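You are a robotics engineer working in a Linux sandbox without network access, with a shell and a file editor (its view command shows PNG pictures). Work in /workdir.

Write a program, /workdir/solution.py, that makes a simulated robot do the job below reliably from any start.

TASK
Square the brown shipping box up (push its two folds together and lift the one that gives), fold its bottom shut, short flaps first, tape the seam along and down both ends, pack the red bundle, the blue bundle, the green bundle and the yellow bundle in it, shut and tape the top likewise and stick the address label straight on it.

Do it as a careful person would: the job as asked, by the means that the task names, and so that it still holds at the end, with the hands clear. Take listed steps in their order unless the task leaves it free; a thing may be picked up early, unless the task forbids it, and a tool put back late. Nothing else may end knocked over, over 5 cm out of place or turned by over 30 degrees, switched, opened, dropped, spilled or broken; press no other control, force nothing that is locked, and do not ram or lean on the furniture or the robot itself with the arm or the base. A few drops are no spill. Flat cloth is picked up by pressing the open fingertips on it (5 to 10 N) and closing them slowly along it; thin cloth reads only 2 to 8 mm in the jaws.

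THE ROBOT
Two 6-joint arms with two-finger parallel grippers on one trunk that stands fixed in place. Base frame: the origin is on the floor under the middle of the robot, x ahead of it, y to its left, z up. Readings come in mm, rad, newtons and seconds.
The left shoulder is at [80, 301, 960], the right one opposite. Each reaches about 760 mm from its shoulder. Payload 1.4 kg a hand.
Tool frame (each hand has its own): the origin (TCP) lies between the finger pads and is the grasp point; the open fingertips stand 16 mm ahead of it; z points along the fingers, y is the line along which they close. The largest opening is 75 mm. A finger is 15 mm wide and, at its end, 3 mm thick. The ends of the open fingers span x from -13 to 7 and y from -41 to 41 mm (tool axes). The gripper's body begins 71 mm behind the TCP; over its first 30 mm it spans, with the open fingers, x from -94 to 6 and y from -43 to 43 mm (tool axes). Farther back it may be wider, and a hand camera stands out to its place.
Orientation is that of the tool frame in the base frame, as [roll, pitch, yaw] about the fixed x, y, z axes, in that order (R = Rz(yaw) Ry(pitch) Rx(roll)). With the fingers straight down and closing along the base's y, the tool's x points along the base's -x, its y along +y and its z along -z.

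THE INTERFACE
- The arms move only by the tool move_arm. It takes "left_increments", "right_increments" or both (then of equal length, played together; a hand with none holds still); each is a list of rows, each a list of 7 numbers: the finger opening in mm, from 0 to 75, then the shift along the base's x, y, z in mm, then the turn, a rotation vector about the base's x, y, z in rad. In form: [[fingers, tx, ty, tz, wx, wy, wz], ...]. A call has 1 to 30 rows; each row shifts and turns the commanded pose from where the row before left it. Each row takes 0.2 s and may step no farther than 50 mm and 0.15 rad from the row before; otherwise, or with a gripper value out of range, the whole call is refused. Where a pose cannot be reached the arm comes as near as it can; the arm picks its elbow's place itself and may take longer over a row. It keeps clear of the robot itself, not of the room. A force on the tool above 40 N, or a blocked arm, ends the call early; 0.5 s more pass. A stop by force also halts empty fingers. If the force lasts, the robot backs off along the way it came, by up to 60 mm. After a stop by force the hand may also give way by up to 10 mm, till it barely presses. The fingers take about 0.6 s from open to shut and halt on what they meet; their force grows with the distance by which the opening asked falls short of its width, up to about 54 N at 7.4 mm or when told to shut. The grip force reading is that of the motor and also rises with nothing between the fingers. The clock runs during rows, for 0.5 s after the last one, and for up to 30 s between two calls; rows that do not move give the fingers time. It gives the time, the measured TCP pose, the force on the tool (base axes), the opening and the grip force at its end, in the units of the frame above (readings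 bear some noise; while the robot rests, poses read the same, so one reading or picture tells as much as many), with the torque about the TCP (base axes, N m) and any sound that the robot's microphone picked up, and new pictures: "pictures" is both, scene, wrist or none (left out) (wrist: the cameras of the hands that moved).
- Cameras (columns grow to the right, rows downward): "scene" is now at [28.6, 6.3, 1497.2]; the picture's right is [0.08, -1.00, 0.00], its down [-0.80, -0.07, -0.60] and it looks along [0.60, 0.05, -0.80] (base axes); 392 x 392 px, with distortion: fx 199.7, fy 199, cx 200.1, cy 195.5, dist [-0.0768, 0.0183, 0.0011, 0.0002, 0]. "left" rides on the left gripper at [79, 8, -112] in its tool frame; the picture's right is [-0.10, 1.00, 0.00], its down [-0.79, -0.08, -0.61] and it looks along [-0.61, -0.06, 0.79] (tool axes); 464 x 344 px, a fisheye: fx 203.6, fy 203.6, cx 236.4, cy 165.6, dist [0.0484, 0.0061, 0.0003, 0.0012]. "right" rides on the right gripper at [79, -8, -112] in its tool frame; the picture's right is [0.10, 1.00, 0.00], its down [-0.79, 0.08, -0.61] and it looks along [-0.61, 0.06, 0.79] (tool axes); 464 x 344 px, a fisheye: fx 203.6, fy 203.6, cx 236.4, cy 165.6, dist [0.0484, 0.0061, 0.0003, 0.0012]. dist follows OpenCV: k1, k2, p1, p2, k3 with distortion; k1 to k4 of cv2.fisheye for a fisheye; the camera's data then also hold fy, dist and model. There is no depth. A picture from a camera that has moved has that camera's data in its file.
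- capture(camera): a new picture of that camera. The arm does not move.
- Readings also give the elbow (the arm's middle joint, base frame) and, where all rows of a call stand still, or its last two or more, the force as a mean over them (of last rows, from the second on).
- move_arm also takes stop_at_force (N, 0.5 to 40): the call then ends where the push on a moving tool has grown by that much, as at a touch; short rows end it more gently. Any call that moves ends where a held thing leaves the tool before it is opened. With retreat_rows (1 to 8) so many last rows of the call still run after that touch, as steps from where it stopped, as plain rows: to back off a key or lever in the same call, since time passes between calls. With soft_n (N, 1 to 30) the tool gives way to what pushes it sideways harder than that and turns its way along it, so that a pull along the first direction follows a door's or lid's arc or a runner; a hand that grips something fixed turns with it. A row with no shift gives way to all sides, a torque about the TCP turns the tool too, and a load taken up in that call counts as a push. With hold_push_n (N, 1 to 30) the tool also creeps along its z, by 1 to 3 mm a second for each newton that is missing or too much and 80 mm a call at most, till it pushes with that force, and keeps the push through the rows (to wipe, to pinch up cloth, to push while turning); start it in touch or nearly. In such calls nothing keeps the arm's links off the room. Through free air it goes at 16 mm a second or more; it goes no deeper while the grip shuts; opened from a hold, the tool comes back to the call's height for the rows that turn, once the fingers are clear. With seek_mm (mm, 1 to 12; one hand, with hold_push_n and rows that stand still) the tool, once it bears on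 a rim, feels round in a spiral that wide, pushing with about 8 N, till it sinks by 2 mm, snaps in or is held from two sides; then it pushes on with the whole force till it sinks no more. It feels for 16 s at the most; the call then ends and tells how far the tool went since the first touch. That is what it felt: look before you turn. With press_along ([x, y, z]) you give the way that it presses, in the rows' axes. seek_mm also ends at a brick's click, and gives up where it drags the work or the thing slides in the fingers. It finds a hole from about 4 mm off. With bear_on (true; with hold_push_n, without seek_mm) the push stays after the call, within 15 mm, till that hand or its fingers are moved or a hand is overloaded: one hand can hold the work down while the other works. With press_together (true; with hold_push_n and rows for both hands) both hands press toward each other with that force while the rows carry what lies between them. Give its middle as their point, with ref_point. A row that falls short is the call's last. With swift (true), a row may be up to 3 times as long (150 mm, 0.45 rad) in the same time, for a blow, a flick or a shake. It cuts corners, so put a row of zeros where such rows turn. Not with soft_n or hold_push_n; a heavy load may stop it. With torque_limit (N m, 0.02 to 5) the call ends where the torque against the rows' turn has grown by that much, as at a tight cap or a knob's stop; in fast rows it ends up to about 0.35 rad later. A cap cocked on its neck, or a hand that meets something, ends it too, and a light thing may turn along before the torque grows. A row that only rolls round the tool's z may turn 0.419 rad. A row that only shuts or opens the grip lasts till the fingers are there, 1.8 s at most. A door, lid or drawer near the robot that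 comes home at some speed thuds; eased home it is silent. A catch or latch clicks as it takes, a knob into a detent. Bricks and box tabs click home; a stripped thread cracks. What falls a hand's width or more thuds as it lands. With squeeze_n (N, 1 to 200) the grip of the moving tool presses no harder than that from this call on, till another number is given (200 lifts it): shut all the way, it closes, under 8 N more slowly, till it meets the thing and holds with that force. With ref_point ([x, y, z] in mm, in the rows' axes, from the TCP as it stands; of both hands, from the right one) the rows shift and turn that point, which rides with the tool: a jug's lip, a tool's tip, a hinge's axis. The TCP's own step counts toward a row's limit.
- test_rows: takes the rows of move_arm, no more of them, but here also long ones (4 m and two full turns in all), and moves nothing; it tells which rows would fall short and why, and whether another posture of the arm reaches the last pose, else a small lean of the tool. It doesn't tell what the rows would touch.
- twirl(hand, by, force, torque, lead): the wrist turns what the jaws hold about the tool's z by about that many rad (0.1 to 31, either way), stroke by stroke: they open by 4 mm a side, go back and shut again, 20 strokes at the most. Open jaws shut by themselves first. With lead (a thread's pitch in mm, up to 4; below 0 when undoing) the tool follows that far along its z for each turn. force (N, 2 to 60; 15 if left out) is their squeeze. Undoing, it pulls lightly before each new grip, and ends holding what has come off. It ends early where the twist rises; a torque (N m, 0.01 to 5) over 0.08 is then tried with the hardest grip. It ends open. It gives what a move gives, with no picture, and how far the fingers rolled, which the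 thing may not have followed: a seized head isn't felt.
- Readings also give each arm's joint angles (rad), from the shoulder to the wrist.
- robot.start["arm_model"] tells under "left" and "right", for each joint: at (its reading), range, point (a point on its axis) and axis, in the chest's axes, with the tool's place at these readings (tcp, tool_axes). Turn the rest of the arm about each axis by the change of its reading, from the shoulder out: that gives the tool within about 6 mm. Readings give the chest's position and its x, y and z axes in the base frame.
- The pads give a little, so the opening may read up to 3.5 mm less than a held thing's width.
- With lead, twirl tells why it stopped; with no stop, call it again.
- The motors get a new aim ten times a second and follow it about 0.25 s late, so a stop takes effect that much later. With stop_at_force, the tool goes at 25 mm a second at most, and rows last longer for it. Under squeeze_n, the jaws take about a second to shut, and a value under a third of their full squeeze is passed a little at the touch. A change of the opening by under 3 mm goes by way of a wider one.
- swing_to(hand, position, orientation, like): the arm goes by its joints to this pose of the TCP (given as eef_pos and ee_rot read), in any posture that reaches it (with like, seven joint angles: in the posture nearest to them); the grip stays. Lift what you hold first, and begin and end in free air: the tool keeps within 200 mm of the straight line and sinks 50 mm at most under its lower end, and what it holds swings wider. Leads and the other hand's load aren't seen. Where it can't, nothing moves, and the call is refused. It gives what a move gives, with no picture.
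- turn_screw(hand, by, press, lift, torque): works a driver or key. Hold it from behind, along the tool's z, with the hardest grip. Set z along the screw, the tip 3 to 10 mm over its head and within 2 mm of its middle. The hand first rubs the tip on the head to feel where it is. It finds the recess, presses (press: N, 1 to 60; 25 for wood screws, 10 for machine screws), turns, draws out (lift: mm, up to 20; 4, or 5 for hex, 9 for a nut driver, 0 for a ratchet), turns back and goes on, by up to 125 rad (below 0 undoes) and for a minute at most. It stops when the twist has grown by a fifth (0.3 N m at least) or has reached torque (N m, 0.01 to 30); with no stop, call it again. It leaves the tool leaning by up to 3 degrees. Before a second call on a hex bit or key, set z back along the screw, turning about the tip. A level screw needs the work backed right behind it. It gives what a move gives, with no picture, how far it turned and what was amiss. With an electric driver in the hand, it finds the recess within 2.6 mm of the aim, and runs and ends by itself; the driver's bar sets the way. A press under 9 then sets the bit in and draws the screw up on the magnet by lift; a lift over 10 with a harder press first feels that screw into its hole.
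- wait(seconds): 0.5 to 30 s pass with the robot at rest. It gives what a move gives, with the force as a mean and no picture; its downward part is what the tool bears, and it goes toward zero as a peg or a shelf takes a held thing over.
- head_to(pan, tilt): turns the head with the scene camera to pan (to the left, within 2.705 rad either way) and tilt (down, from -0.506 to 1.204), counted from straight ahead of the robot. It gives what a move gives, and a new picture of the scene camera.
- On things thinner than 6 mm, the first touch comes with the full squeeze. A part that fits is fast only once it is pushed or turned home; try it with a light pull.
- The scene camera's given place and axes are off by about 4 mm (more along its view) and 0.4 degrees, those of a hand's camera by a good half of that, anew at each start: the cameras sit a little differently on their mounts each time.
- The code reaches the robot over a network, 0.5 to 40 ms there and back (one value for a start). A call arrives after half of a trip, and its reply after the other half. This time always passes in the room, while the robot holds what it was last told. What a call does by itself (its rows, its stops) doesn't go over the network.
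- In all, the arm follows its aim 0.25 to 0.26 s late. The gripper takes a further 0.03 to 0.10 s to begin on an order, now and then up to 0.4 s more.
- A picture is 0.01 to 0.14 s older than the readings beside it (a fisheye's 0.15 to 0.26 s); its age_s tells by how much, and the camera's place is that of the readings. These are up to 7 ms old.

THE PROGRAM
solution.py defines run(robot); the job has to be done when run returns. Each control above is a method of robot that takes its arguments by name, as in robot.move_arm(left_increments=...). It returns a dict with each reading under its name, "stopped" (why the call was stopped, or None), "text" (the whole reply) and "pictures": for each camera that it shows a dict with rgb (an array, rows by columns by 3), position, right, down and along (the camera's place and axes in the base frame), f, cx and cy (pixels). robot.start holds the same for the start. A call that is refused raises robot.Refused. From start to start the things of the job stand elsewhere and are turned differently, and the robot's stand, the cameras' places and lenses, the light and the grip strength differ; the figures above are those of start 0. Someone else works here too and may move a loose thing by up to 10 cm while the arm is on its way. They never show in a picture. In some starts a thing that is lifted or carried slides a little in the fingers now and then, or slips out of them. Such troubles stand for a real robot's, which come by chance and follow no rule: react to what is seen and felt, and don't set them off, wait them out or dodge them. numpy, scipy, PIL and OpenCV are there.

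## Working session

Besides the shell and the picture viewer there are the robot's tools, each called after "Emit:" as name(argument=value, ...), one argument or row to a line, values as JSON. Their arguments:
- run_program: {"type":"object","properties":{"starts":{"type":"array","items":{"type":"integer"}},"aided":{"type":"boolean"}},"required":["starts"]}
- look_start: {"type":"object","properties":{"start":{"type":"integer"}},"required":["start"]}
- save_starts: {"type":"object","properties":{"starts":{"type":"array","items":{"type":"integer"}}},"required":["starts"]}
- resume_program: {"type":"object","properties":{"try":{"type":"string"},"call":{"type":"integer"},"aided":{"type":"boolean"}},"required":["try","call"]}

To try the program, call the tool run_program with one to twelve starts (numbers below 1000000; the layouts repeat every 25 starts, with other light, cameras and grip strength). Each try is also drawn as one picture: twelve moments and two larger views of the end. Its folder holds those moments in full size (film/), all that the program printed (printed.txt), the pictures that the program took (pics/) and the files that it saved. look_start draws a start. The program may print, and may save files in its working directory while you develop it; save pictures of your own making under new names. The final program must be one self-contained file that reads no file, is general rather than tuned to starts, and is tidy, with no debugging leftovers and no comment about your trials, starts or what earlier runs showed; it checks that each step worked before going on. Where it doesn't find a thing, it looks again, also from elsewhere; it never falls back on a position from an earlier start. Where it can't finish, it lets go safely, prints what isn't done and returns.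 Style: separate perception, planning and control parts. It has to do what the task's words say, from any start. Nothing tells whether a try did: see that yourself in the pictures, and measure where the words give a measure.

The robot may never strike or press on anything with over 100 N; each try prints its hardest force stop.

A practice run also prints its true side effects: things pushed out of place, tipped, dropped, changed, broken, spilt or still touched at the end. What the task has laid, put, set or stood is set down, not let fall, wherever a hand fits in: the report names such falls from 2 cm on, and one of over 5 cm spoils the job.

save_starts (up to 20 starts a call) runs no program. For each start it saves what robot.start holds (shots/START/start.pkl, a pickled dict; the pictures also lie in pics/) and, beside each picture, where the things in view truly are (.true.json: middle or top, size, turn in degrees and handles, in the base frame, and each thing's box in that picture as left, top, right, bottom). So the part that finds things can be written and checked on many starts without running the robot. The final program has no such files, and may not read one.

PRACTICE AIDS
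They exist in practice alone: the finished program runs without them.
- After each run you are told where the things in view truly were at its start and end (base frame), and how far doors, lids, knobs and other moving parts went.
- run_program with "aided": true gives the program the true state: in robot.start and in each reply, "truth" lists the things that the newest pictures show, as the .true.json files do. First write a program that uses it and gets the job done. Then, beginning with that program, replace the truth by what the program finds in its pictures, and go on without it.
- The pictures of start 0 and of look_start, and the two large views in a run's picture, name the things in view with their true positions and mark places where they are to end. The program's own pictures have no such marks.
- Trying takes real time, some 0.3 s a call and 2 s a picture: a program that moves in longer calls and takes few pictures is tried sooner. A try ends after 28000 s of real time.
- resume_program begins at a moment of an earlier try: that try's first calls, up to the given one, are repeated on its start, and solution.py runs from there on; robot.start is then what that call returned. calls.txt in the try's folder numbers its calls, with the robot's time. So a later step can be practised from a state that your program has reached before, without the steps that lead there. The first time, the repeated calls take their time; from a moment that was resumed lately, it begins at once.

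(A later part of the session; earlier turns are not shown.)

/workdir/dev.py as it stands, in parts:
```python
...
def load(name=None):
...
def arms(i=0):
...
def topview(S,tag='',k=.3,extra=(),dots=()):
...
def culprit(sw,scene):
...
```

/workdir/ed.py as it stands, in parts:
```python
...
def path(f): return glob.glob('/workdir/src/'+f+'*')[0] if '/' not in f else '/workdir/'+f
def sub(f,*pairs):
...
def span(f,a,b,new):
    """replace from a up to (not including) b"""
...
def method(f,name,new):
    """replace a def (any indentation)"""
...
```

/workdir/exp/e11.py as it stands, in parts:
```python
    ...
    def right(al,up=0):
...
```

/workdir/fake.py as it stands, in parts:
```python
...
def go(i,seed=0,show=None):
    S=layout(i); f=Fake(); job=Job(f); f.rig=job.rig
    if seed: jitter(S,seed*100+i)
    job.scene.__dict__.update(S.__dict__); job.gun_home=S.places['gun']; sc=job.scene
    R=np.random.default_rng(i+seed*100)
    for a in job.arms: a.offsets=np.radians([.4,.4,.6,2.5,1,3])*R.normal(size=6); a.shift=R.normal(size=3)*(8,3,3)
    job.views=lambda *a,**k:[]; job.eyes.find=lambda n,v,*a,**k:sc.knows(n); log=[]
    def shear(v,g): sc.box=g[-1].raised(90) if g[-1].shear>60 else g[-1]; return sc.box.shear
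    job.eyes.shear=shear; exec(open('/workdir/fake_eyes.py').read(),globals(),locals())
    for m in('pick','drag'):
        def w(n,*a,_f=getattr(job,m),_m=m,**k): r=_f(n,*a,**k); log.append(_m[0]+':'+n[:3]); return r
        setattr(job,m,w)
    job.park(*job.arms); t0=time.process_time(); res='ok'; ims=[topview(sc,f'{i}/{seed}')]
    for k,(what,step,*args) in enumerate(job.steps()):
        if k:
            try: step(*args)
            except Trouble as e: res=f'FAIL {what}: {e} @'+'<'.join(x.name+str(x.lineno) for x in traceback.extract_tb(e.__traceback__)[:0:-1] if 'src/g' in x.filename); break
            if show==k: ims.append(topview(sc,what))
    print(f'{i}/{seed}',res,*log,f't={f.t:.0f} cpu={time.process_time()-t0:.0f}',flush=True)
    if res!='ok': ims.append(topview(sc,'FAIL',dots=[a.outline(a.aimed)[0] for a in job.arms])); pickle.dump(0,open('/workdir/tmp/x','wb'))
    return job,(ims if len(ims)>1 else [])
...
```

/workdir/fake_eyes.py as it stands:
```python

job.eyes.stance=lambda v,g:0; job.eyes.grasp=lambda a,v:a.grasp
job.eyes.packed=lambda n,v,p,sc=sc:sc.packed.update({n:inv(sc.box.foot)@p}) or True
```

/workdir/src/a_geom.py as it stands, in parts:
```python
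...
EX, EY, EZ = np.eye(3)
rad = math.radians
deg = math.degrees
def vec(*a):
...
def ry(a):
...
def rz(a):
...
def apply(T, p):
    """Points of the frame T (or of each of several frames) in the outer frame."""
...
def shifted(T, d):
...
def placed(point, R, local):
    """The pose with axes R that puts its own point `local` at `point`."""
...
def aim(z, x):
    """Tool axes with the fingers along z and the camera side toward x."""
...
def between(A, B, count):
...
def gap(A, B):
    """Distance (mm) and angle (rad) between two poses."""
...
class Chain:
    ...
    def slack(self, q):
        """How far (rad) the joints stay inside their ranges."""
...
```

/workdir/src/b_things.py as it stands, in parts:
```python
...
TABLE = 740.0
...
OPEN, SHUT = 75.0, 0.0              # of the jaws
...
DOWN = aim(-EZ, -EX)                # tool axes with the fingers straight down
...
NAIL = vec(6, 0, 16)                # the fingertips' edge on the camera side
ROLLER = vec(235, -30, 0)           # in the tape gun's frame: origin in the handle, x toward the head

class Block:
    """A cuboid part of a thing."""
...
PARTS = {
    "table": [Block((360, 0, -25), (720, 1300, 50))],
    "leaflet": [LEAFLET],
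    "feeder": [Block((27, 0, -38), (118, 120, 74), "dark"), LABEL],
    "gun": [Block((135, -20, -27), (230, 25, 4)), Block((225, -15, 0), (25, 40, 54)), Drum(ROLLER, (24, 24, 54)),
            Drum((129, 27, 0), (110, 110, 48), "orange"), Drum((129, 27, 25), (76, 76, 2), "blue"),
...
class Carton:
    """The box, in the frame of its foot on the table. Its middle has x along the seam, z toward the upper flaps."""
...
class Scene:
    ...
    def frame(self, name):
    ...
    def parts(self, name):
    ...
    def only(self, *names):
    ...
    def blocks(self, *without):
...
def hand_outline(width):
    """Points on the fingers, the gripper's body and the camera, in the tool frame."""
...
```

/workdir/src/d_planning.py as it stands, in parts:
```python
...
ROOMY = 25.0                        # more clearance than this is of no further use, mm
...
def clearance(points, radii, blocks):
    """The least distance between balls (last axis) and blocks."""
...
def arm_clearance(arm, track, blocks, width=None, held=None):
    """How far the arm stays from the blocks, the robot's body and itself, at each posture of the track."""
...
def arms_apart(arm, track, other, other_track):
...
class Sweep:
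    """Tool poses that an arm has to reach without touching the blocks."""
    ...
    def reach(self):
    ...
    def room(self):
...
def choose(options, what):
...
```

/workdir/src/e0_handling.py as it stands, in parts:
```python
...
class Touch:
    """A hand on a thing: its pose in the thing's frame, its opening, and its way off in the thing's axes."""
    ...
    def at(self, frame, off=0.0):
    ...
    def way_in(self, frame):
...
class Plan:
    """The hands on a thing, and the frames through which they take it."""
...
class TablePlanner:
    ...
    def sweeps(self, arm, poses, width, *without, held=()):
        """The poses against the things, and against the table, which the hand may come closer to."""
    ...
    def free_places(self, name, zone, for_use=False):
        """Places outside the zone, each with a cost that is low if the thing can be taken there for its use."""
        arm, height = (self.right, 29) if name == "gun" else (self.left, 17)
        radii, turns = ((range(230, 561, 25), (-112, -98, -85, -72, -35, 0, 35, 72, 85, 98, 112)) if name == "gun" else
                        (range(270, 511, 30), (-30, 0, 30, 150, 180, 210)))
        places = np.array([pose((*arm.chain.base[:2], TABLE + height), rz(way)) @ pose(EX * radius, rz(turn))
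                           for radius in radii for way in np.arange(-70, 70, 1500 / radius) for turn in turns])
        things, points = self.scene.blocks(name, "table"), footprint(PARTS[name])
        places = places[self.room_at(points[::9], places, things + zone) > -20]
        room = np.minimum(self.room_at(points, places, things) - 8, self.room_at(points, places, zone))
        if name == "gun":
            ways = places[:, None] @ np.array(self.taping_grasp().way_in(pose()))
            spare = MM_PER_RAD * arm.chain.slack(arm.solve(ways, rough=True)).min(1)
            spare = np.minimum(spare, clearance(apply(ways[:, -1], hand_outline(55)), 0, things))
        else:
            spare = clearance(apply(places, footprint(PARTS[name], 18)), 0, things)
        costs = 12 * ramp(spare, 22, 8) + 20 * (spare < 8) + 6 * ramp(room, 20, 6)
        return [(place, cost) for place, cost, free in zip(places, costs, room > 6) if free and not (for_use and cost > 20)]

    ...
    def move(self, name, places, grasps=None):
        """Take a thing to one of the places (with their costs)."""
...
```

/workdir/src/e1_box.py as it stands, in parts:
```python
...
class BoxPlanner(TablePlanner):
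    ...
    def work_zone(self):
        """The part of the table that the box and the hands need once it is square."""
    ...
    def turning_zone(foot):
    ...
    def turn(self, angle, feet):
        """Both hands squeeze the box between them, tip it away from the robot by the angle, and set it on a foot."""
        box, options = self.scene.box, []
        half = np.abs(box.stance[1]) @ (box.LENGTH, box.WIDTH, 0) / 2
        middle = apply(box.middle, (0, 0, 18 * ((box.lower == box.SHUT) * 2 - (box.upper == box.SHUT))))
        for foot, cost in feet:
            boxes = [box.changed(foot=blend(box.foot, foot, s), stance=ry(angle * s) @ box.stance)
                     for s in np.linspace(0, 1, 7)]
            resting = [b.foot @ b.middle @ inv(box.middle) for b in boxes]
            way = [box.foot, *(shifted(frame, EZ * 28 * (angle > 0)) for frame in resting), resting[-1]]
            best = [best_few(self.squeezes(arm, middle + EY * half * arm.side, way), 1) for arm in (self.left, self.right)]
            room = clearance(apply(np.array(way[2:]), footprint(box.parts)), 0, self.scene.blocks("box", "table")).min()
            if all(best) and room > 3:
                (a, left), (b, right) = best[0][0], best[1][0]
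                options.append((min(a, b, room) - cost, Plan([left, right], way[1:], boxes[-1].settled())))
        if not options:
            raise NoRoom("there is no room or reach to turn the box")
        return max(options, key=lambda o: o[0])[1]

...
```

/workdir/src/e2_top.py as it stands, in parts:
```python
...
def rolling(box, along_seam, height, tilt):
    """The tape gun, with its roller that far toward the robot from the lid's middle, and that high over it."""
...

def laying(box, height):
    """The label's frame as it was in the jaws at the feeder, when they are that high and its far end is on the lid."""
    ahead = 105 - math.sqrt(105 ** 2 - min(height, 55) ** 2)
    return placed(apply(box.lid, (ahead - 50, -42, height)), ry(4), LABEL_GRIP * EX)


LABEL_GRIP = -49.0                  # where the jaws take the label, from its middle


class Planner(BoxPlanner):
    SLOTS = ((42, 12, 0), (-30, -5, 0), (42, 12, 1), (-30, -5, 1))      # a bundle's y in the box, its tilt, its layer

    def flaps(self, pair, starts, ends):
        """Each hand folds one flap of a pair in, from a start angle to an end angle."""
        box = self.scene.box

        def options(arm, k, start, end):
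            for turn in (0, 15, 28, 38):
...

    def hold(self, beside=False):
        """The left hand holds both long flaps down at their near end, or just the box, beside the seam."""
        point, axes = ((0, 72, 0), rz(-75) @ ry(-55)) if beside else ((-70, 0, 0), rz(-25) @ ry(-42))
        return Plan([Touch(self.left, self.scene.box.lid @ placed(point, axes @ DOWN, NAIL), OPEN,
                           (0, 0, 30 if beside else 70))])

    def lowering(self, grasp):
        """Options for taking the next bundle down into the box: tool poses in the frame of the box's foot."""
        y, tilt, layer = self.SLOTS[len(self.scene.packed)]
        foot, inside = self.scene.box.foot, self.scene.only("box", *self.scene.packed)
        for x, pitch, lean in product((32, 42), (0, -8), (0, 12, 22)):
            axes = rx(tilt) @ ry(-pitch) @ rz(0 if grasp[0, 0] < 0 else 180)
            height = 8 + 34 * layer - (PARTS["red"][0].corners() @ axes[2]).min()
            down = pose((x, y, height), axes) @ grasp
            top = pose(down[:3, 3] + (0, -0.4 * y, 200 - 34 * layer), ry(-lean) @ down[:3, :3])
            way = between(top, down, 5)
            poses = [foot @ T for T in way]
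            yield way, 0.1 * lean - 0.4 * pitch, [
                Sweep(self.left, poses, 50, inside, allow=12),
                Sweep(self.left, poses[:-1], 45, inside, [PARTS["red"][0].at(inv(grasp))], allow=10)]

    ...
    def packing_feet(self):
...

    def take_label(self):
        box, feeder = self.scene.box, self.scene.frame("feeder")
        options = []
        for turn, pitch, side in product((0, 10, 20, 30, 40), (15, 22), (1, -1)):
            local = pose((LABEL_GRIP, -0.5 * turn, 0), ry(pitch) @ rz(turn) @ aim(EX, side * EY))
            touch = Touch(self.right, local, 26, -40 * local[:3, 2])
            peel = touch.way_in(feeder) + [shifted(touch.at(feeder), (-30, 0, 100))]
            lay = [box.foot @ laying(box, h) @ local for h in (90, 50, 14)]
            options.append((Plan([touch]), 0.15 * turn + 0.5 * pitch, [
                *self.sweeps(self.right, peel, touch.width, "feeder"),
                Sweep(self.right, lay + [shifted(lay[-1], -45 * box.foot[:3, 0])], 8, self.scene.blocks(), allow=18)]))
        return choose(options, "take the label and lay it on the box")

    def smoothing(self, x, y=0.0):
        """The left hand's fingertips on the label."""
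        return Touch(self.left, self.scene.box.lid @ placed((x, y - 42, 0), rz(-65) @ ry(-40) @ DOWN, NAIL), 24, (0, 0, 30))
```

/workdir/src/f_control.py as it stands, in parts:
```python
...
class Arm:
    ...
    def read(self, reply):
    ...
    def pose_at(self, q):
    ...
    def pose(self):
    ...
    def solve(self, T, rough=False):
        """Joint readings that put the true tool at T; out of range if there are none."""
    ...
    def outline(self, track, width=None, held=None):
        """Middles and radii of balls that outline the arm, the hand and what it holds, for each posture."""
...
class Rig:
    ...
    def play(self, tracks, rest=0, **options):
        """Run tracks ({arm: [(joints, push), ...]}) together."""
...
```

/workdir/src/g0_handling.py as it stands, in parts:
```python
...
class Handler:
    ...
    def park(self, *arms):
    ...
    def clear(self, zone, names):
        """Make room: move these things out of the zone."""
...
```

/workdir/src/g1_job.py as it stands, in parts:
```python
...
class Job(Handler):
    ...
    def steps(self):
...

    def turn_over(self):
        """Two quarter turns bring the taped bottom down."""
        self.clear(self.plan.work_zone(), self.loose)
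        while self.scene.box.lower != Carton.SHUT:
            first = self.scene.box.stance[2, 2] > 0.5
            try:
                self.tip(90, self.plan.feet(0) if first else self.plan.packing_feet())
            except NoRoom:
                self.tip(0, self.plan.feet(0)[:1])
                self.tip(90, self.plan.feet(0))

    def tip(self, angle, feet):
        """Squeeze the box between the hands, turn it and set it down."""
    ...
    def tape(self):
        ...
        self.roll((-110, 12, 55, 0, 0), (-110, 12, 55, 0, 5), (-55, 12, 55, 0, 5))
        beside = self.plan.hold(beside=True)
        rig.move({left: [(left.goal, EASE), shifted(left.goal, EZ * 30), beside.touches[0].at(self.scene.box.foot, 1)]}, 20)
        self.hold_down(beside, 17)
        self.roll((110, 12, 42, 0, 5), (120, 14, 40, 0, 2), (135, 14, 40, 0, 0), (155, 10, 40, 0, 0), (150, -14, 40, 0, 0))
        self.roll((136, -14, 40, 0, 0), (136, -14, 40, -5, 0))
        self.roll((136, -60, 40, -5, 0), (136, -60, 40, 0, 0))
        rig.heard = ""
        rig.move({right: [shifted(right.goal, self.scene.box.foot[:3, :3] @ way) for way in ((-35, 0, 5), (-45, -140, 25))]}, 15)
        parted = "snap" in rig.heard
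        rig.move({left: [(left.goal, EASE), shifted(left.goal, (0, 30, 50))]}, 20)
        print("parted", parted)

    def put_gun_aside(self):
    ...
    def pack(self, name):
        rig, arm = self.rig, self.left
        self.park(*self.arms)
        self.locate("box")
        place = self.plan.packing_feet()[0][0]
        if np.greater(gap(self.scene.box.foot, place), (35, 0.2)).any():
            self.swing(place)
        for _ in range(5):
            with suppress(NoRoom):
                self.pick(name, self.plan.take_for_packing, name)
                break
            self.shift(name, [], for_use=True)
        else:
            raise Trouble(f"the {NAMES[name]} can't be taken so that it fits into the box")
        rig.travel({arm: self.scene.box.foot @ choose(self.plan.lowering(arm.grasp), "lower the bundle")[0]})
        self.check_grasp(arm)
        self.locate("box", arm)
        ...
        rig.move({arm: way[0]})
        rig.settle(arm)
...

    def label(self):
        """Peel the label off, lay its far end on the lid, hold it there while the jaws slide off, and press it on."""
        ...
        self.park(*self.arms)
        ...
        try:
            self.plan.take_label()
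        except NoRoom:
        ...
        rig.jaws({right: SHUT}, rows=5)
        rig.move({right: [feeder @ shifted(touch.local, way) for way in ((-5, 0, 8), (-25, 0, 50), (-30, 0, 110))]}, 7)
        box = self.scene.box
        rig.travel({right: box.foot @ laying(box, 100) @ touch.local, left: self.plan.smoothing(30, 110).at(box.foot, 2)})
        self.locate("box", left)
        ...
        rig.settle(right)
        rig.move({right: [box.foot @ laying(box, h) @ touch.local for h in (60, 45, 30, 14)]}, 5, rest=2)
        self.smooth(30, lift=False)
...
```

```bash
cd /workdir && cat > tmp/e.py <<'EOF'
exec(open('/workdir/ed.py').read())
span('./fake.py','    job.park(*job.arms); t0','def one','''    job.rig.view=lambda *a,**k:None
    job.park(*job.arms); t0=time.process_time(); res='ok'; ims=[topview(sc,f'{i}/{seed}')]
    first,last=int(os.environ.get('FROM',1)),int(os.environ.get('TO',99)); ck=lambda k:f'/workdir/tmp/ck/{i}_{seed}_{k}.pkl'
    while first>1 and not os.path.exists(ck(first)): first-=1
    if first>1:
        A,s,j,f.r,f.t=pickle.load(open(ck(first),'rb')); sc.__dict__.update(s); job.__dict__.update(j)
        for a,d in zip(job.arms,A): a.__dict__.update(d)
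    for k,(what,step,*args) in enumerate(job.steps()):
        if first<=k<=last:
            pickle.dump(([a.__dict__ for a in job.arms],sc.__dict__,{k:v for k,v in job.__dict__.items() if not callable(v) and k not in('rig','left','right','scene','eyes','plan','arms')},{k:v for k,v in f.r.items() if k!='pictures'},f.t),open(ck(k),'wb'))
            try: step(*args)
            except Trouble as e:
                res=f'FAIL {k} {what}: {e} @'+'<'.join(x.name+str(x.lineno) for x in traceback.extract_tb(e.__traceback__)[:0:-1] if 'src/g' in x.filename)+f' box{sc.box.foot[:2,3].round()} {sc.box.yaw:.0f}'
                if 'room or reach' in str(e) and os.environ.get('WHY'):
                    for opts in FAILED[-int(os.environ['WHY']):]:
                        rank=sorted(((min(min(s.reach(),s.room()) for s in sw),n) for n,(_,_,sw) in enumerate(opts[:300])),reverse=True)
                        for v,n in rank[:2]:
                            m,s=min(enumerate(opts[n][2]),key=lambda s:min(s[1].reach(),s[1].room())); res+=f'\\n    {s.arm.name} opt{n} sweep{m} {v:.0f} '+culprit(s,sc)
                    res+='\\n   '
                break
            if show==k: ims.append(topview(sc,what))
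    print(f'{i}/{seed}',res,*log,f't={f.t:.0f} cpu={time.process_time()-t0:.0f}',flush=True)
    if res!='ok': ims.append(topview(sc,'FAIL',dots=[a.outline(a.aimed)[0] for a in job.arms]))
    return job,(ims if len(ims)>1 else [])
FAILED=[]; _bf=best_few; os.makedirs('/workdir/tmp/ck',exist_ok=True)
def best_few(o,*a):
    o=list(o); r=_bf(o,*a)
    if not r: FAILED.append(o); del FAILED[:-10]
    return r
''')
sub('g1_','        print("parted", parted)\n','')
EOF
python3 tmp/e.py; time WHY=2 python3 fake.py 0 1 2 3 4 5 6 7 8 9 10 11 12 13 14
```

```text
1/0 FAIL 6 taping the bottom: the left arm can't reach [517. 100. 974.] @tape241 box[485.  25.] -25 p:gun p:red d:box p:gun p:gun t=222 cpu=10
2/0 ok p:gun p:blu p:gre d:box p:gun p:red p:blu p:gre p:yel p:gun p:gun t=653 cpu=25
3/0 FAIL 6 taping the bottom: the left arm can't reach [480. 130. 994.] @tape249 box[448.  25.] -25 p:gun d:box p:gun t=210 cpu=4
4/0 FAIL 8 turning the box over: there is no room or reach to turn the box @approach68<tip116<turn_over111 box[435.  25.] -25
    right opt32 sweep0 -39 slack j6:-14@5 box:-2@10/[-11  48 -14]
    right opt33 sweep0 -44 slack j6:-16@5 box:-2@7/[  6  51 -25]
    right opt33 sweep0 -15 slack j6:-5@1 box:-2@10/[ 6 36 16]
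    right opt16 sweep0 -26 slack j4:-9@0 box:-1@10/[-13  36  16]
    p:gun p:red d:box p:gun t=244 cpu=14
0/0 FAIL 17 sticking the label on: there is no free way for the right arm @park44<label324 box[445.  25.] -25 p:gun p:red d:box p:gun p:red p:blu d:gre d:gre p:gre p:yel p:gun p:gun t=650 cpu=60
6/0 FAIL 8 turning the box over: there is no room or reach to turn the box @approach68<tip116<turn_over111 box[435.  25.] -25
    right opt32 sweep0 -27 slack j4:-10@0 box:-2@7/[  6  48 -14]
    right opt33 sweep0 -30 slack j6:-11@4 box:-2@9/[ -9  33 -35]
    right opt33 sweep0 -4 slack j6:-1@1 box:-2@10/[ 6 36 16]
    right opt16 sweep0 -14 slack j6:-5@1 box:-1@10/[-13  36  16]
    p:gun p:red p:blu p:yel d:box p:gun t=286 cpu=16
5/0 FAIL 17 sticking the label on: there is no room or reach to turn the box @approach68<tip116<label305 box[435.  25.] -25
    right opt34 sweep1 -23 slack j6:-4@1 table:7@8/[-90 -63 -55] gun:-24@8/[-90 -33 -55] box:1@1/[ 6 36 16] body:12@0/limb12
    right opt25 sweep1 -23 slack j6:-3@1 table:-4@8/[-90 -63 -55] gun:-23@10/[-65 -33 -45] box:1@1/[ 6 36 16] body:2@0/limb12
    right opt34 sweep0 -12 slack j6:-4@1 table:7@8/[-90 -63 -55] gun:-14@10/[-94 -27 -71] box:-2@10/[  6 -40   6] blue:10@8/[  6 -33  16] yellow:4@8/[-13  33  16] body:12@0/limb12
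    right opt25 sweep1 -24 slack j6:-3@1 table:-4@8/[-90 -63 -55] gun:-20@10/[ -94  -45 -101] box:-2@10/[-46  48 -14] blue:10@8/[  6 -33  16] yellow:2@8/[-13  33  16] body:2@0/limb12
    p:gun p:red p:gre d:box p:gun p:red p:blu p:gre p:yel p:gun p:gun t=599 cpu=26
7/0 FAIL 8 turning the box over: there is no room or reach to turn the box @approach68<tip116<turn_over111 box[435.  25.] -25
    right opt32 sweep0 -24 slack j6:-9@5 box:-2@10/[-11  48 -14]
    right opt33 sweep0 -28 slack j6:-10@5 box:-2@9/[ -9  33 -35]
    right opt33 sweep0 -1 slack j6:-0@1 box:-2@10/[ 6 36 16]
    right opt16 sweep0 -11 slack j6:-4@1 box:-1@10/[-13  36  16]
    p:gun p:red d:box p:gun t=244 cpu=13
8/0 FAIL 8 turning the box over: there is no room or reach to turn the box @approach68<tip116<turn_over111 box[435.  25.] -25
    right opt32 sweep0 -32 slack j4:-11@0 gun:6@0/[-90 -63 -55] box:-2@10/[-11  48 -14]
    right opt33 sweep0 -32 slack j6:-11@4 gun:8@0/[-90 -63 -55] box:-2@8/[ -9  33 -35]
    right opt33 sweep0 -5 slack j6:-2@1 gun:8@0/[-90 -63 -55] box:-2@10/[ 6 36 16]
    right opt25 sweep0 -17 slack j6:-6@1 gun:0@0/[-90 -63 -55] box:-2@6/[-13  36  16]
    p:gun p:red p:gre d:box p:gun t=260 cpu=15
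10/0 FAIL 8 turning the box over: there is no room or reach to turn the box @approach68<tip116<turn_over111 box[435.  25.] -25
    right opt31 sweep0 -25 slack j6:-9@5 box:-2@9/[  6  33 -55]
    right opt32 sweep0 -28 slack j6:-10@5 box:-2@8/[ -9  33 -35]
    right opt24 sweep0 -0 slack j6:-0@1 box:-2@7/[ 6 33  6]
    right opt32 sweep0 -3 slack j4:-1@0 box:-2@7/[-13  33  16]
    p:gun p:red d:box p:gun t=260 cpu=30
11/0 FAIL 8 turning the box over: there is no room or reach to turn the box @approach68<tip116<turn_over111 box[435.  25.] -25
    right opt32 sweep0 -25 slack j4:-9@0 box:-2@10/[-11  48 -14]
    right opt33 sweep0 -28 slack j6:-10@4 box:-2@9/[ -9  33 -35]
    right opt33 sweep0 -2 slack j6:-1@1 box:-2@10/[ 6 36 16]
    right opt25 sweep0 -13 slack j6:-5@1 box:-2@6/[-13  36  16]
    p:red p:blu d:gre d:box p:gun p:gun t=284 cpu=17
9/0 FAIL 17 sticking the label on: there is no free way for the right arm @park44<label324 box[448.  25.] -25 p:gun p:blu d:box p:gun d:red d:red p:red p:blu p:gre d:yel p:yel p:gun p:gun t=671 cpu=59
12/0 FAIL 8 turning the box over: there is no room or reach to turn the box @approach68<tip116<turn_over111 box[435.  25.] -25
    right opt32 sweep0 -30 slack j6:-11@5 box:-2@8/[ -9  33 -35]
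    right opt33 sweep0 -34 slack j6:-12@4 box:-2@8/[  6 -44  -4]
    right opt33 sweep0 -8 slack j6:-3@1 box:-2@10/[ 6 36 16]
    right opt24 sweep0 -16 slack j4:-6@0 box:-2@7/[ 6 33  6]
    p:gun p:red p:blu p:gre d:box p:gun t=279 cpu=17
14/0 FAIL 8 turning the box over: there is no room or reach to turn the box @approach68<tip116<turn_over111 box[435.  25.] -25
    right opt32 sweep0 -23 slack j6:-8@5 box:-2@10/[-11  48 -14]
    right opt33 sweep0 -27 slack j6:-10@5 box:-2@9/[ -9  33 -35]
    right opt33 sweep0 -0 slack j6:-0@1 box:-2@10/[ 6 36 16]
    right opt16 sweep0 -11 slack j4:-4@0 box:-1@10/[-13  36  16]
    p:gun d:box p:gun t=228 cpu=10
13/0 ok p:gun p:red d:box p:gun p:red p:blu p:gre p:yel p:gun p:gun t=650 cpu=34
real	3m5.076s
user	5m49.910s
sys	0m2.873s
```

```bash
cd /workdir && cat > tmp/e.py <<'EOF'
exec(open('/workdir/ed.py').read())
sub('b_',"ROLLER = ","KNUCKLE = vec(-13, 0, 16)           # and on the other side\nROLLER = ")
sub('e1_','self.squeezes(arm, middle + EY * half * arm.side, way), 1) for arm in (self.left, self.right)]',
 'self.squeezes(arm, middle + EY * half * arm.side, way, angle), 1)\n                    for arm in (self.left, self.right)]')
method('e1_','squeezes','''
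    def squeezes(self, arm, point, way, angle):
        pitches, camera, edge = ((10, 15, 19, 23, 27, 33, 42), -EX, NAIL) if angle else ((45, 60, 75, 90), EX, KNUCKLE)
        for slant, pitch in product((20, 28, 36, 44), pitches):
            fingers = (math.sin(rad(slant)), -arm.side * math.cos(rad(slant)), 0)
            touch = Touch(arm, placed(point, ry(pitch) @ aim(fingers, camera), edge), 66, (0, 30 * arm.side, 0))
            poses = [touch.at(way[0], 1), *(touch.at(frame) for frame in way), touch.at(way[-1], 1)]
            yield touch, 0.1 * (abs(slant - 33) + abs(pitch - pitches[3])), [
                *self.sweeps(arm, poses, touch.width, "box"),
                Sweep(arm, poses[1:2], touch.width, self.scene.only("box"), allow=ROOMY)]
''')
method('e2_','hold','''
    def hold(self, beside=False):
        """The left hand holds both long flaps down at their near end, or just the box, beside the seam."""
        box, options = self.scene.box, []
        ways = product((0, -30), [68], (-70, -58, -45), (55, 62)) if beside else product([-70], [0], (-25, -15), (42, 50))
        for x, y, turn, pitch in ways:
            local = box.lid @ placed((x, y, 0), rz(turn) @ ry(-pitch) @ DOWN, NAIL)
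            touch = Touch(self.left, local, *((45, (0, 0, 30)) if beside else (OPEN, (0, 0, 70))))
            options.append((Plan([touch]), 0.1 * (turn + pitch - x),
                            self.sweeps(self.left, touch.way_in(box.foot), touch.width, "box")))
        return choose(options, "hold the box")
''')
method('e2_','take_label','''
    def take_label(self):
        box, feeder = self.scene.box, self.scene.frame("feeder")
        options = []
        for turn, pitch, side in product((0, 10, 20, 30, 45, 60, 75, 90), (5, 15, 22), (1, -1)):
            local = placed((-36, 8 * side - 0.3 * turn, 0), ry(pitch) @ rz(turn) @ aim(EX, side * EY),
                           KNUCKLE if side > 0 else NAIL)
            touch = Touch(self.right, local, 26, -40 * local[:3, 2])
            peel = touch.way_in(feeder) + [shifted(touch.at(feeder), (-30, 0, 100))]
            lay = [box.foot @ laying(box, h) @ local for h in (90, 50, 14)]
            options.append((Plan([touch]), 0.1 * turn + 0.3 * pitch, [
                *self.sweeps(self.right, peel, touch.width, "feeder"),
                Sweep(self.right, peel[:-1], touch.width, self.scene.only("feeder")[:1], allow=4, gain=5),
                Sweep(self.right, lay + [lay[-1] @ pose(EZ * -50)], 8, self.scene.blocks(), allow=2, gain=4)]))
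        return choose(options, "take the label and lay it on the box")
''')
sub('e2_','8 * side - 0.3 * turn','-10 * side - 0.3 * turn')
method('e2_','packing_feet','''
    def packing_place(self):
        return pose((max(425, self.scene.places["table"][0, 3] + 105), 90, TABLE), rz(-25))
''')
sub('g1_','self.plan.packing_feet()[0][0]','self.plan.packing_place()')
method('g1_','turn_over','''
    def turn_over(self):
        """Two quarter turns bring the taped bottom down."""
        feet = self.plan.feet(0)
        self.clear(self.plan.work_zone() + self.plan.turning_zone(feet[0][0]), self.loose)
        while self.scene.box.lower != Carton.SHUT:
            self.tip(0 if abs(self.scene.box.yaw) > 10 else 90, feet)
''')
EOF
python3 tmp/e.py; time FROM=6 WHY=2 python3 fake.py 0 1 2 3 4 5 6 7 8 9 10 11 12 13 14
```

```text
0/0 FAIL 8 turning the box over: there is no room or reach to turn the box @approach68<tip112<turn_over108 box[445.  25.] -25
    left opt14 sweep0 2 slack j6:1@0 box:-2@10/[-65 -33 -45]
    left opt15 sweep0 -2 slack j4:-1@0 box:-2@3/[-46  48 -14]
    left opt14 sweep0 2 slack j6:1@0 box:-2@6/[-68 -33 -35]
    left opt15 sweep0 -2 slack j4:-1@0 box:-2@8/[-46 -48 -14]
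    p:gun p:gun t=264 cpu=12
2/0 FAIL 8 turning the box over: there is no room or reach to turn the box @approach68<tip112<turn_over108 box[435.  25.] -25
    left opt14 sweep0 -5 slack j6:-2@0 box:-2@3/[-13  33  16]
    left opt13 sweep0 -11 slack j6:-4@0 box:-2@1/[-79 -33 -45]
    left opt14 sweep0 -5 slack j6:-2@0 box:-2@6/[-68 -33 -35]
    left opt13 sweep0 -11 slack j6:-4@0 box:-2@1/[-79 -33 -45]
    p:gun p:gun t=281 cpu=9
1/0 FAIL 7 putting the tape gun aside: there is no free way for the right arm @put108<set_aside124<put_gun_aside250 box[485.  25.] -25 p:gun p:gun t=254 cpu=29
3/0 FAIL 7 putting the tape gun aside: there is no free way for the right arm @put108<set_aside124<put_gun_aside250 box[448.  25.] -25 p:gun t=218 cpu=29
4/0 ok p:gun p:gun p:red p:blu p:gre p:gre d:yel p:yel p:gun p:gun t=690 cpu=26
5/0 FAIL 8 turning the box over: there is no room or reach to turn the box @approach68<tip112<turn_over108 box[435.  25.] -25
    left opt14 sweep0 1 slack j6:0@0 box:-2@7/[-44 -45 -71]
    left opt15 sweep0 -3 slack j4:-1@0 box:-2@3/[-46  48 -14]
    left opt14 sweep0 1 slack j6:0@0 box:-2@6/[-68 -33 -35]
    left opt15 sweep0 -3 slack j4:-1@0 box:-2@8/[-46 -48 -14]
    p:gun p:gun t=282 cpu=11
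6/0 ok p:gun p:gun p:red p:blu p:gre p:yel p:gun p:gun t=715 cpu=23
7/0 FAIL 17 sticking the label on: there is no room or reach to take the label and lay it on the box @approach68<label302 box[435.  25.] 5
    right opt28 sweep3 -7 slack j6:-3@3 box:-2@2/[-24 -11   6]
    right opt26 sweep0 -30 slack j4:-7@4 feeder:7@3/[-35 -13  -4] body:-9@3/[  97  -14 -103]
    right opt28 sweep0 -6 slack j4:-2@4 feeder:8@3/[  6 -13   6] body:-0@3/[  97  -14 -103]
    right opt22 sweep0 -9 slack j4:15@4 feeder:8@3/[  6 -13   6] body:-5@3/[  73  -14 -103]
    p:gun p:red p:blu p:gre p:yel p:gun p:gun t=597 cpu=20
8/0 ok p:gun p:gun p:red d:blu p:blu p:gre p:yel p:gun p:gun t=700 cpu=24
9/0 FAIL 17 sticking the label on: there is no free way for the right arm @park44<label320 box[448.  25.] -25 p:gun p:gun d:red d:red p:red p:blu p:gre d:yel p:yel p:gun p:gun t=688 cpu=50
11/0 FAIL 15 taping the top: there is no room or reach to take the tape gun @approach68<pick87<take_gun196<tape220 box[435.  25.] -25
    right opt0 sweep0 -17 slack j6:18@3 table:3@3/[-13  30  16] gun:-1@3/[-13  30  16] body:-6@3/[-76 -58 -55]
    right opt0 sweep0 -17 slack j6:18@3 table:3@3/[-13  30  16] gun:-1@3/[-13  30  16] body:-6@3/[-76 -58 -55]
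    p:gun p:gun p:gun p:red p:blu p:gre p:yel p:gun p:gun t=571 cpu=23
10/0 FAIL 16 putting the tape gun back: there is no free way for the right arm @put108<set_aside124<put_gun_aside250<put_gun_back253 box[435.  25.] -25 p:gun p:red p:blu p:gre p:yel p:gun t=569 cpu=60
13/0 ok p:gun p:red p:blu p:gre p:yel p:gun p:gun t=666 cpu=27
14/0 FAIL 8 turning the box over: there is no room or reach to turn the box @approach68<tip112<turn_over108 box[435.  25.] -25
    left opt14 sweep0 -6 slack j6:-2@0 box:-2@3/[-13  33  16]
    left opt13 sweep0 -12 slack j6:-4@0 box:-2@1/[-79 -33 -45]
    left opt14 sweep0 -6 slack j6:-2@0 box:-2@6/[-68 -33 -35]
    left opt13 sweep0 -12 slack j6:-4@0 box:-2@1/[-79 -33 -45]
    p:gun p:gun t=248 cpu=7
12/0 FAIL 17 sticking the label on: there is no free way for the right arm @park44<label320 box[435.  25.] -25 p:gun p:gun p:red p:blu p:gre p:yel p:gun p:gun t=671 cpu=53
real	3m28.687s
user	6m41.540s
sys	0m3.272s
```

```bash
cd /workdir && cat > tmp/e.py <<'EOF'
exec(open('/workdir/ed.py').read())
sub('./fake.py','def best_few(o','''_rt=route; ROUTES=[]
def route(arm,a,b,blocks,other=None,op=None):
    r=_rt(arm,a,b,blocks,other,op)
    if r is None: ROUTES.append((arm,a,b,other,op))
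    return r
def best_few(o''',"                break\n","""                if 'free way' in str(e):
                    arm,a,b,o,op=ROUTES[-1]
                    for q in(a,b): res+=f'\\n    {arm.name} {arm.pose_at(q)[:3,3].round()} q{np.degrees(q).round()} '+culprit(Sweep(arm,[arm.pose_at(q)],None,[],None),sc)+(f' apart {arms_apart(arm,q[None],o,op[None])}' if o else '')
                break
""")
sub('e1_','''        pitches, camera, edge = ((10, 15, 19, 23, 27, 33, 42), -EX, NAIL) if angle else ((45, 60, 75, 90), EX, KNUCKLE)
        for slant, pitch in product((20, 28, 36, 44), pitches):
''','''        manners = [(pitch, -EX, NAIL, abs(pitch - 23)) for pitch in (10, 15, 19, 23, 27, 33, 42, 55)]
        if not angle:
            manners += [(pitch, EX, KNUCKLE, 0) for pitch in (30, 45, 60, 75, 90)]
        for slant, (pitch, camera, edge, cost) in product((20, 28, 36, 44), manners):
''','abs(pitch - pitches[3]))','(cost if angle else 90 - pitch))')
EOF
python3 tmp/e.py; time FROM=20 WHY=2 python3 fake.py 0 1 2 3 5 9 10 12 14
```

```text
0/0 FAIL 17 sticking the label on: the right arm can't reach [326.  52. 914.] @label319 box[445.  25.] -25 t=647 cpu=15
2/0 ok t=653 cpu=1
1/0 FAIL 7 putting the tape gun aside: there is no free way for the right arm @put108<set_aside124<put_gun_aside250 box[485.  25.] -25
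    right [ 146.   35. 1043.] q[ 99. -24. 150. -28. 132. -44.] slack j3:25@0  apart [208.89]
    right [ 345. -111.  838.] q[  46.   18.  118.   42.  100. -100.] slack j6:18@0  apart [340.87] t=254 cpu=23
5/0 FAIL 17 sticking the label on: there is no room or reach to take the label and lay it on the box @approach68<label302 box[435.  25.] 5
    right opt28 sweep0 -29 slack j4:-11@4 feeder:9@3/[-24  13   6] body:10@3/[  97  -14 -103]
    right opt22 sweep3 -37 slack j6:-13@3 box:-2@2/[-41 -22 -25]
    right opt22 sweep0 -9 slack j4:4@4 feeder:8@2/[  6 -13  16] body:-6@3/[  73  -14 -103]
    right opt16 sweep0 -16 slack j4:16@4 feeder:7@3/[-14 -13  -4] body:-7@3/[  73  -14 -103] self:4@4
    t=613 cpu=2
3/0 FAIL 7 putting the tape gun aside: there is no free way for the right arm @put108<set_aside124<put_gun_aside250 box[448.  25.] -25
    right [ 109.   35. 1043.] q[105. -22. 150. -28. 140. -40.] slack j3:25@0 body:-17@0/[ -94   45 -101] apart [202.97]
    right [ 601. -326.  838.] q[   3.   69.   30.   78.  101. -101.] slack j4:10@0  apart [513.55] t=218 cpu=29
9/0 FAIL 17 sticking the label on: there is no free way for the right arm @park44<label320 box[448.  25.] -25
    right [330.  51. 916.] q[ 72.  60.  51.  82. 151.  13.] slack j4:6@0  apart [-20.67]
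    right [ 200. -560. 1000.] q[-60.  14.  84.  81.  87. -13.] slack j4:7@0  apart [379.12] t=688 cpu=27
10/0 FAIL 16 putting the tape gun back: there is no free way for the right arm @put108<set_aside124<put_gun_aside250<put_gun_back253 box[435.  25.] -25
    right [ 96.  35. 959.] q[108.  -4. 161. -56. 141. -40.] slack j3:14@0 body:-27@0/[ -94   45 -101] apart [194.37]
    right [ 518. -540.  838.] q[-35.  59.  49.  70.  80. 107.] slack j6:11@0  apart [530.74] t=569 cpu=34
12/0 FAIL 17 sticking the label on: there is no free way for the right arm @park44<label320 box[435.  25.] -25
    right [318.  56. 913.] q[ 74.  57.  55.  88. 153.  23.] slack j4:0@0  apart [-25.35]
    right [ 200. -560. 1000.] q[-63.  13.  85.  86.  90. -10.] slack j4:2@0  apart [357.38] t=671 cpu=33
14/0 FAIL 17 sticking the label on: there is no free way for the right arm @park44<label320 box[435.  25.] -25
    right [317.  51. 916.] q[ 73.  58.  53.  84. 150.  18.] slack j4:5@0  apart [-20.91]
    right [ 200. -560. 1000.] q[-60.  13.  84.  81.  87. -10.] slack j4:7@0  apart [369.55] p:gun p:red p:blu p:gre p:yel p:gun p:gun t=626 cpu=41
real	2m1.040s
user	3m24.290s
sys	0m1.729s
```

```bash
cd /workdir && cat > tmp/t3.py <<'EOF'
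exec(open('/workdir/dev.py').read())
L,R=arms()
turns=range(-90,91,15)
for (x,y,yaw) in ((290,-396,6),(324,-383,4),(280,-340,0),(300,-500,0),(406,-342,-25),(569,-488,10)):
    F=pose((x,y,815),rz(yaw)); fb=[PARTS['feeder'][0].at(F)]; tb=[Block((600,0,715),(800,1500,50))]
    print((x,y,yaw),*['%7d'%t for t in turns])
    for pitch in (0,15,25,35,45):
        row=[]
        for turn in turns:
            v=[]
            for side in (1,-1):
                loc=placed((-36,-10*side-.3*turn,0),ry(pitch)@rz(turn)@aim(EX,side*EY),KNUCKLE if side*turn>0 else NAIL)
                T=F@loc; s=Sweep(R,[T@pose(EZ*-30),T,shifted(T,(0,0,70))],26,tb); s2=Sweep(R,[T],26,fb,allow=4,gain=5)
                v.append(max(-9,min(s.reach(),s.room(),s2.room(),99)))
            row.append('%3.0f/%-3.0f'%tuple(v))
        print('%14d'%pitch,*row)
EOF
python3 tmp/t3.py
```

```text
(290, -396, 6)     -90     -75     -60     -45     -30     -15       0      15      30      45      60      75      90
             0  -9/-9   -9/-9   -9/-9   -9/-9   -9/-9   -9/-9   -9/-9   -9/-9   -9/-9   -9/-9   -9/-9   -9/-9   -9/-9 
            15  -9/-9   -9/-9   -9/-9   -9/-9   -9/-9   -9/-9   -9/-9   -9/-9   -9/-9   -9/-9   -9/-9   -9/-9   -9/-9 
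            25  -9/-9   -9/-9   -9/-9   -9/-9   -9/-9   -9/-9   -9/-9   -9/-9    4/-9    0/-9   -9/-9   -9/-9   -9/-9 
            35  -9/-9   -9/-9   -9/-9   -9/-9   -9/-9   -9/-9   -9/-9   -9/-9   16/-9   13/-9   -9/-9   -9/-9   -9/-9 
            45  -9/-9   -9/-8   -9/-9   -9/-9   -9/-9   -9/-9   -4/-9   -3/-9   17/-9   20/-9   -9/-9   -9/-9   -9/-9 
(324, -383, 4)     -90     -75     -60     -45     -30     -15       0      15      30      45      60      75      90
             0  -6/-9   -9/-9   -9/-9   -9/-9   -9/-9   -9/-9   -9/-9   -9/-9   -9/-9   -9/-9   -9/-9   -9/-9   -9/-9 
            15  -7/-9   -9/-9   -9/-9   -9/-9   -9/-9   -9/-9   -9/-9   -9/-9   -9/-9   -9/-9   -9/-9   -9/-9   -9/-9 
            25  -9/-9   -9/-4   -9/-7   -9/-9   -9/-9   -9/-9   -9/-9   -5/-9    4/-9    8/-9   -9/-9   -9/-9   -9/-9 
            35  -9/-9   -9/6    -9/0    -9/-9   -9/-9   -9/-9    2/-9    2/-9   22/-9   27/-9   -9/-9   -9/-9   -9/-9 
            45  -9/-9   -9/4    -9/10   -9/5    -9/-9   -2/-9   11/-9   12/-9   26/-9   38/-9   -9/-9   -9/-9   -9/-9 
(280, -340, 0)     -90     -75     -60     -45     -30     -15       0      15      30      45      60      75      90
             0  -9/-9   -9/-9   -9/-9   -9/-9   -9/-9   -9/-9   -9/-9   -9/-9   -9/-9   -9/-9   -9/-9   -9/-9   -9/-9 
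            15  -9/-9   -9/-9   -9/-9   -9/-9   -9/-9   -9/-9   -9/-9   -9/-9   -9/-9   -9/-9   -9/-9   -9/-9   -9/-9 
            25  -9/-9   -9/-9   -9/-9   -9/-9   -9/-9   -9/-9   -9/-9   -9/-9   -9/-9   -9/-9   -2/-9   -9/-9   -9/-9 
            35  -9/-9   -9/4    -9/-9   -9/-9   -9/-9   -9/-9   -9/-9   -9/-9   -9/-9   -9/-9    4/-9   -9/-9   -9/-9 
            45  -9/-9   -9/4    -9/-9   -9/-9   -9/-9   -9/-9   -9/-9   -9/-9   -9/-9   -9/-9    5/-9   -9/-9   -9/-9 
(300, -500, 0)     -90     -75     -60     -45     -30     -15       0      15      30      45      60      75      90
             0  -9/-9   -9/-9   -9/-9   -9/-9   -9/-9   -9/-9   -9/-9   -9/-9   -9/-9   -9/-9   -9/-9   -9/-9   -9/-9 
            15  -9/-9   -9/-9   -9/-9   -9/-9   -9/-9   -9/-9   -9/-9    4/-9   -4/-9   -9/-9   -9/-9   -9/-9   -9/-9 
            25  -9/-9   -9/-9   -9/-9   -9/-9   -9/-9   -9/-9   -9/-9    5/-9   25/-9   -9/-9   -9/-9   -9/-9   -9/-9 
            35  -9/-9   -9/1    -9/-9   -9/-9   -9/-9    9/-9   12/-9   26/-9   40/-9   -9/-9   -9/-9   -9/-9   -9/-9 
            45  -9/-9   -9/4    -9/2    -9/-9    3/-9   25/-9   30/-9   47/-9   45/-9   -9/-9   -9/-9   -9/-9   -9/-9 
(406, -342, -25)     -90     -75     -60     -45     -30     -15       0      15      30      45      60      75      90
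             0  -9/-9   -9/-9   -9/-9   -9/-9   -9/-9   -9/-9   -9/-9   -9/-9   -9/-9   -9/-9   -9/-9   -9/-7   -9/-9 
            15  -9/-9   -9/-9   -9/-9   -9/17   -9/30   -9/14   -9/-9   -9/-9   -9/-9   -9/-9   -6/-9    1/-9   -9/-9 
            25  -9/-9   -9/-9   -9/-9   -9/34   -9/46   -9/34   -9/24   -9/-9   -9/-9   -9/-9   17/-9    9/-9   -9/-9 
            35  -9/-9   -9/-9   -9/-9   -9/37   -9/53   -9/62   -9/38   -9/-2    2/-9    6/-9   22/-9    6/-9   -9/-9 
            45  -9/-9   -9/-9   -9/-9   -9/42   -9/61   -9/64   10/58    7/23   23/5    28/12   23/-9    4/-9   -9/-9 
(569, -488, 10)     -90     -75     -60     -45     -30     -15       0      15      30      45      60      75      90
             0  -9/-9   -9/0    -9/-9   -9/-9   -9/-9   -9/-9   -5/-9   20/-9   -0/-3   -9/-9   -9/-9   -9/-9   -9/-9 
            15  -9/3    -4/9    -9/14   -9/-1    9/-8   47/6    52/34   46/6    31/-9   -9/-9   -9/-9   -9/-9   -9/-9 
            25  -5/-0   27/9    27/23   38/34   60/46   60/38   60/21   57/-9   46/-9   -9/-9   -9/-9   -9/-9   -9/-9 
            35  -0/-9   31/6    52/22   62/37   62/41   62/27   62/7    62/-9   53/-9   -9/-9   -9/-9   -9/-9   -9/-9 
            45   1/-9   25/4    51/23   64/42   64/33   64/19   64/-0   64/-9   -9/-9   -9/-9   -9/-9   -9/-9   -9/-9 
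```

```bash
cd /workdir && cat > tmp/e.py <<'EOF'
exec(open('/workdir/ed.py').read())
method('e2_','take_label','''
    def take_label(self):
        """Jaws on the label's free end; the plan's result is the tool's pose in the frame of the peeled label."""
        box, feeder = self.scene.box, self.scene.frame("feeder")
        options = []
        for turn, pitch in product((20, 30, 38, 45, 52, 60), (15, 22, 28, 35, 42)):
            grasp, local = (placed((-36, -10 - 0.3 * turn, 0), ry(a) @ rz(turn) @ aim(EX, EY), KNUCKLE) for a in (0, pitch))
            touch = Touch(self.right, local, 26, -30 * local[:3, 2])
            peel = touch.way_in(feeder) + [shifted(touch.at(feeder), EZ * 80)]
            lay = [box.foot @ laying(box, h) @ grasp for h in (90, 50, 15)]
            options.append((Plan([touch], result=grasp), 0.2 * abs(turn - 35) + 0.5 * pitch, [
                *self.sweeps(self.right, peel, touch.width, "feeder"),
                Sweep(self.right, peel[:-1], touch.width, self.scene.only("feeder")[:1], allow=4, gain=5),
                *self.sweeps(self.right, lay + [lay[-1] @ pose(EZ * -50)], 8, "box")]))
        return choose(options, "take the label and lay it on the box")
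''')
method('e2_','laying','''
def laying(box, height):
    """The label's frame, when the jaws hold its near end that high over the lid and its far end dips to its place."""
    ahead = 102 - math.sqrt(102 ** 2 - min(height, 40) ** 2)
    return placed(apply(box.lid, (ahead - 45, -42, height)), ry(19), -45 * EX)
''')
span('e2_','LABEL_GRIP =','class Planner','')
sub('e2_','''    def lowering(''','''    def parting(self):
        """From the foot of the tape's near end, the gun draws away till the tape parts."""
        box, arm, options = self.scene.box, self.right, []
        for far, aside, tilt in product((175, 200, 225), (-135, -105), (55, 70, 85)):
            guns = [rolling(box, 160, -58, 42), shifted(rolling(box, far, -40, tilt), EY * aside)]
            way = between(*(box.foot @ gun @ arm.grasp for gun in guns), 4)
            if math.hypot(far - 124, aside) > 135:
                options.append((way, 0.05 * tilt, [Sweep(arm, way, arm.width, self.scene.blocks("table"), None, allow=8)]))
        return best_few(options, 1, -np.inf)[0][1]

    def lowering(''')
sub('g1_','rig.move({right: [shifted(right.goal, self.scene.box.foot[:3, :3] @ way) for way in ((-35, 0, 5), (-45, -140, 25))]}, 15)','rig.move({right: self.plan.parting()}, 15)',
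'((-5, 0, 8), (-25, 0, 50), (-30, 0, 110))','((0, 0, 8), (0, 0, 50), (0, 0, 110))','(60, 45, 30, 14)','(60, 45, 30, 15)')
s=open(path('g1_')).read(); i=s.index('def label'); open(path('g1_'),'w').write(s[:i]+s[i:].replace(') @ touch.local',') @ plan.result'))
sub('e0_','clearance(apply(ways[:, -1], hand_outline(55)), 0, things))','arm_clearance(arm, arm.solve(ways[:, -1]), things, 55, ()))')
sub('./fake.py','    job.rig.view=','''    play=job.rig.play; warn={}
    def checked(tracks,*a,**k):
        st=[x for x in traceback.extract_stack() if 'src/' in x.filename]; n=max(map(len,tracks.values()))
        if st[-1].name!='travel':
            Q={a:np.array([tracks[a][min(i,len(tracks[a])-1)][0] if a in tracks else a.aimed for i in range(n)])[::-3] for a in job.arms}
            w={'apart':arms_apart(job.left,Q[job.left],job.right,Q[job.right]).min()}
            for a in tracks:
                p,r=a.outline(Q[a]); w[a.name[0]+'slack']=deg(a.chain.slack(Q[a]).min())-1; w[a.name[0]+'body']=arm_clearance(a,Q[a],[]).min()-5
                for nm in sc.places:
                    if nm!='table' and gap(sc.places[nm],a.goal)[0]>110: w[a.name[0]+nm]=clearance(p,r,sc.only(nm)).min()
            g=[x for x in st if 'src/g' in x.filename]; g=[x for x in g if 'g1' in x.filename][-1:]+g[-1:]
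            for key,v in w.items():
                if v<0: key=f'{g[0].name}{g[0].lineno}.{g[1].name}:{key}'; warn[key]=min(warn.get(key,0),round(v))
        return play(tracks,*a,**k) if False else play(tracks,**k)
    job.rig.play=checked
    job.rig.view=''',"res,*log,","res,*log,warn or '',")
EOF
python3 tmp/e.py; time FROM=4 WHY=2 python3 fake.py 0 1 2 3 4 5 6 7 8 9 10 11 12 13 14
```

```text
1/0 FAIL 6 taping the bottom: there is no room or reach to take the tape gun @approach68<pick87<take_gun196<tape220 box[485.  25.] -25
    right opt0 sweep0 -63 slack j6:-22@3 table:3@3/[-13 -30  16] gun:-1@3/[-13  28  16]
    {'fold129.fold:apart': -3} t=164 cpu=4
2/0 ok p:gun p:gun p:red p:blu p:gre p:yel p:gun p:gun {'fold129.fold:apart': -3, 'roll210.roll:apart': -1, 'tape237.tape:apart': -10, 'label318.label:rbody': -8, 'label319.label:rslack': -1} t=671 cpu=21
0/0 ok p:gun p:gun p:red p:blu d:gre d:gre p:gre p:yel p:gun p:gun {'fold129.fold:apart': -3, 'roll210.roll:apart': -1, 'tape237.tape:apart': -10} t=696 cpu=27
3/0 ok p:gun p:red p:blu p:gre p:gre d:yel p:yel p:gun p:gun {'fold129.fold:apart': -3, 'roll210.roll:apart': -2, 'tape237.tape:apart': -9} t=664 cpu=21
4/0 FAIL 17 sticking the label on: the right arm can't reach [343. -52. 864.] @label318 box[435.  25.] 5 p:gun p:gun p:red p:blu p:gre p:gre d:yel p:yel p:gun p:gun {'fold129.fold:apart': -3, 'roll210.roll:apart': -1, 'tape237.tape:apart': -10} t=674 cpu=28
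5/0 ok p:gun p:gun p:red p:blu p:gre p:yel p:gun p:gun {'fold129.fold:apart': -3, 'roll210.roll:apart': -1, 'tape237.tape:apart': -10, 'label307.label:rslack': 0, 'label318.label:rbody': -8, 'label319.label:rslack': 0} t=675 cpu=23
6/0 ok p:gun p:gun p:red p:blu p:gre p:yel p:gun p:gun {'fold129.fold:apart': -3, 'roll210.roll:apart': -1, 'tape237.tape:apart': -10, 'label318.label:rslack': -1} t=713 cpu=25
7/0 ok p:gun p:red p:blu p:gre p:yel p:gun p:gun {'fold129.fold:apart': -3, 'roll210.roll:apart': -1, 'tape237.tape:apart': -10, 'label318.label:rslack': -1} t=648 cpu=22
8/0 FAIL 17 sticking the label on: there is no room or reach to take the label and lay it on the box @approach68<label302 box[435.  25.] 5
    right opt9 sweep3 -32 slack j6:-11@3 box:-2@2/[-41 -22 -25]
    right opt8 sweep3 -32 slack j6:-11@3 box:-2@2/[-41 -22 -25]
    right opt4 sweep3 2 slack j4:1@3 box:-2@2/[ -8 -34 -55]
    right opt3 sweep3 2 slack j4:1@3 box:-2@2/[ -8 -34 -55]
    p:gun p:gun p:red d:blu p:blu p:gre p:yel p:gun p:gun {'fold129.fold:apart': -3, 'roll210.roll:apart': -1, 'tape237.tape:apart': -10} t=641 cpu=26
9/0 ok p:gun p:gun d:red d:red p:red p:blu p:gre d:yel p:yel p:gun p:gun {'fold129.fold:apart': -3, 'roll210.roll:apart': -1, 'tape237.tape:apart': -10, 'label318.label:rslack': 0, 'label318.label:rbody': -6} t=701 cpu=26
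10/0 ok p:gun p:red p:blu p:gre p:yel p:gun p:gun {'fold129.fold:apart': -3, 'roll210.roll:apart': -1, 'tape237.tape:apart': -10} t=668 cpu=24
11/0 ok p:gun p:gun p:gun p:red p:blu p:gre p:yel p:gun p:gun {'fold129.fold:apart': -3, 'roll210.roll:apart': -1, 'tape237.tape:apart': -10, 'label318.label:rslack': -1} t=710 cpu=29
12/0 ok p:gun p:gun p:red p:blu p:gre p:yel p:gun p:gun {'fold129.fold:apart': -3, 'roll210.roll:apart': -2, 'tape237.tape:apart': -10, 'label318.label:rslack': -1} t=702 cpu=27
13/0 ok p:gun p:red p:blu p:gre p:yel p:gun p:gun {'fold129.fold:apart': -3, 'roll210.roll:apart': -1, 'tape237.tape:apart': -10, 'label318.label:rbody': -8, 'label319.label:rslack': 0} t=638 cpu=21
14/0 ok p:gun p:gun p:red p:blu p:gre p:yel p:gun p:gun {'fold129.fold:apart': -3, 'roll210.roll:apart': -1, 'tape237.tape:apart': -10, 'label318.label:rslack': -1} t=654 cpu=21
real	2m59.804s
user	5m42.502s
sys	0m4.758s
```

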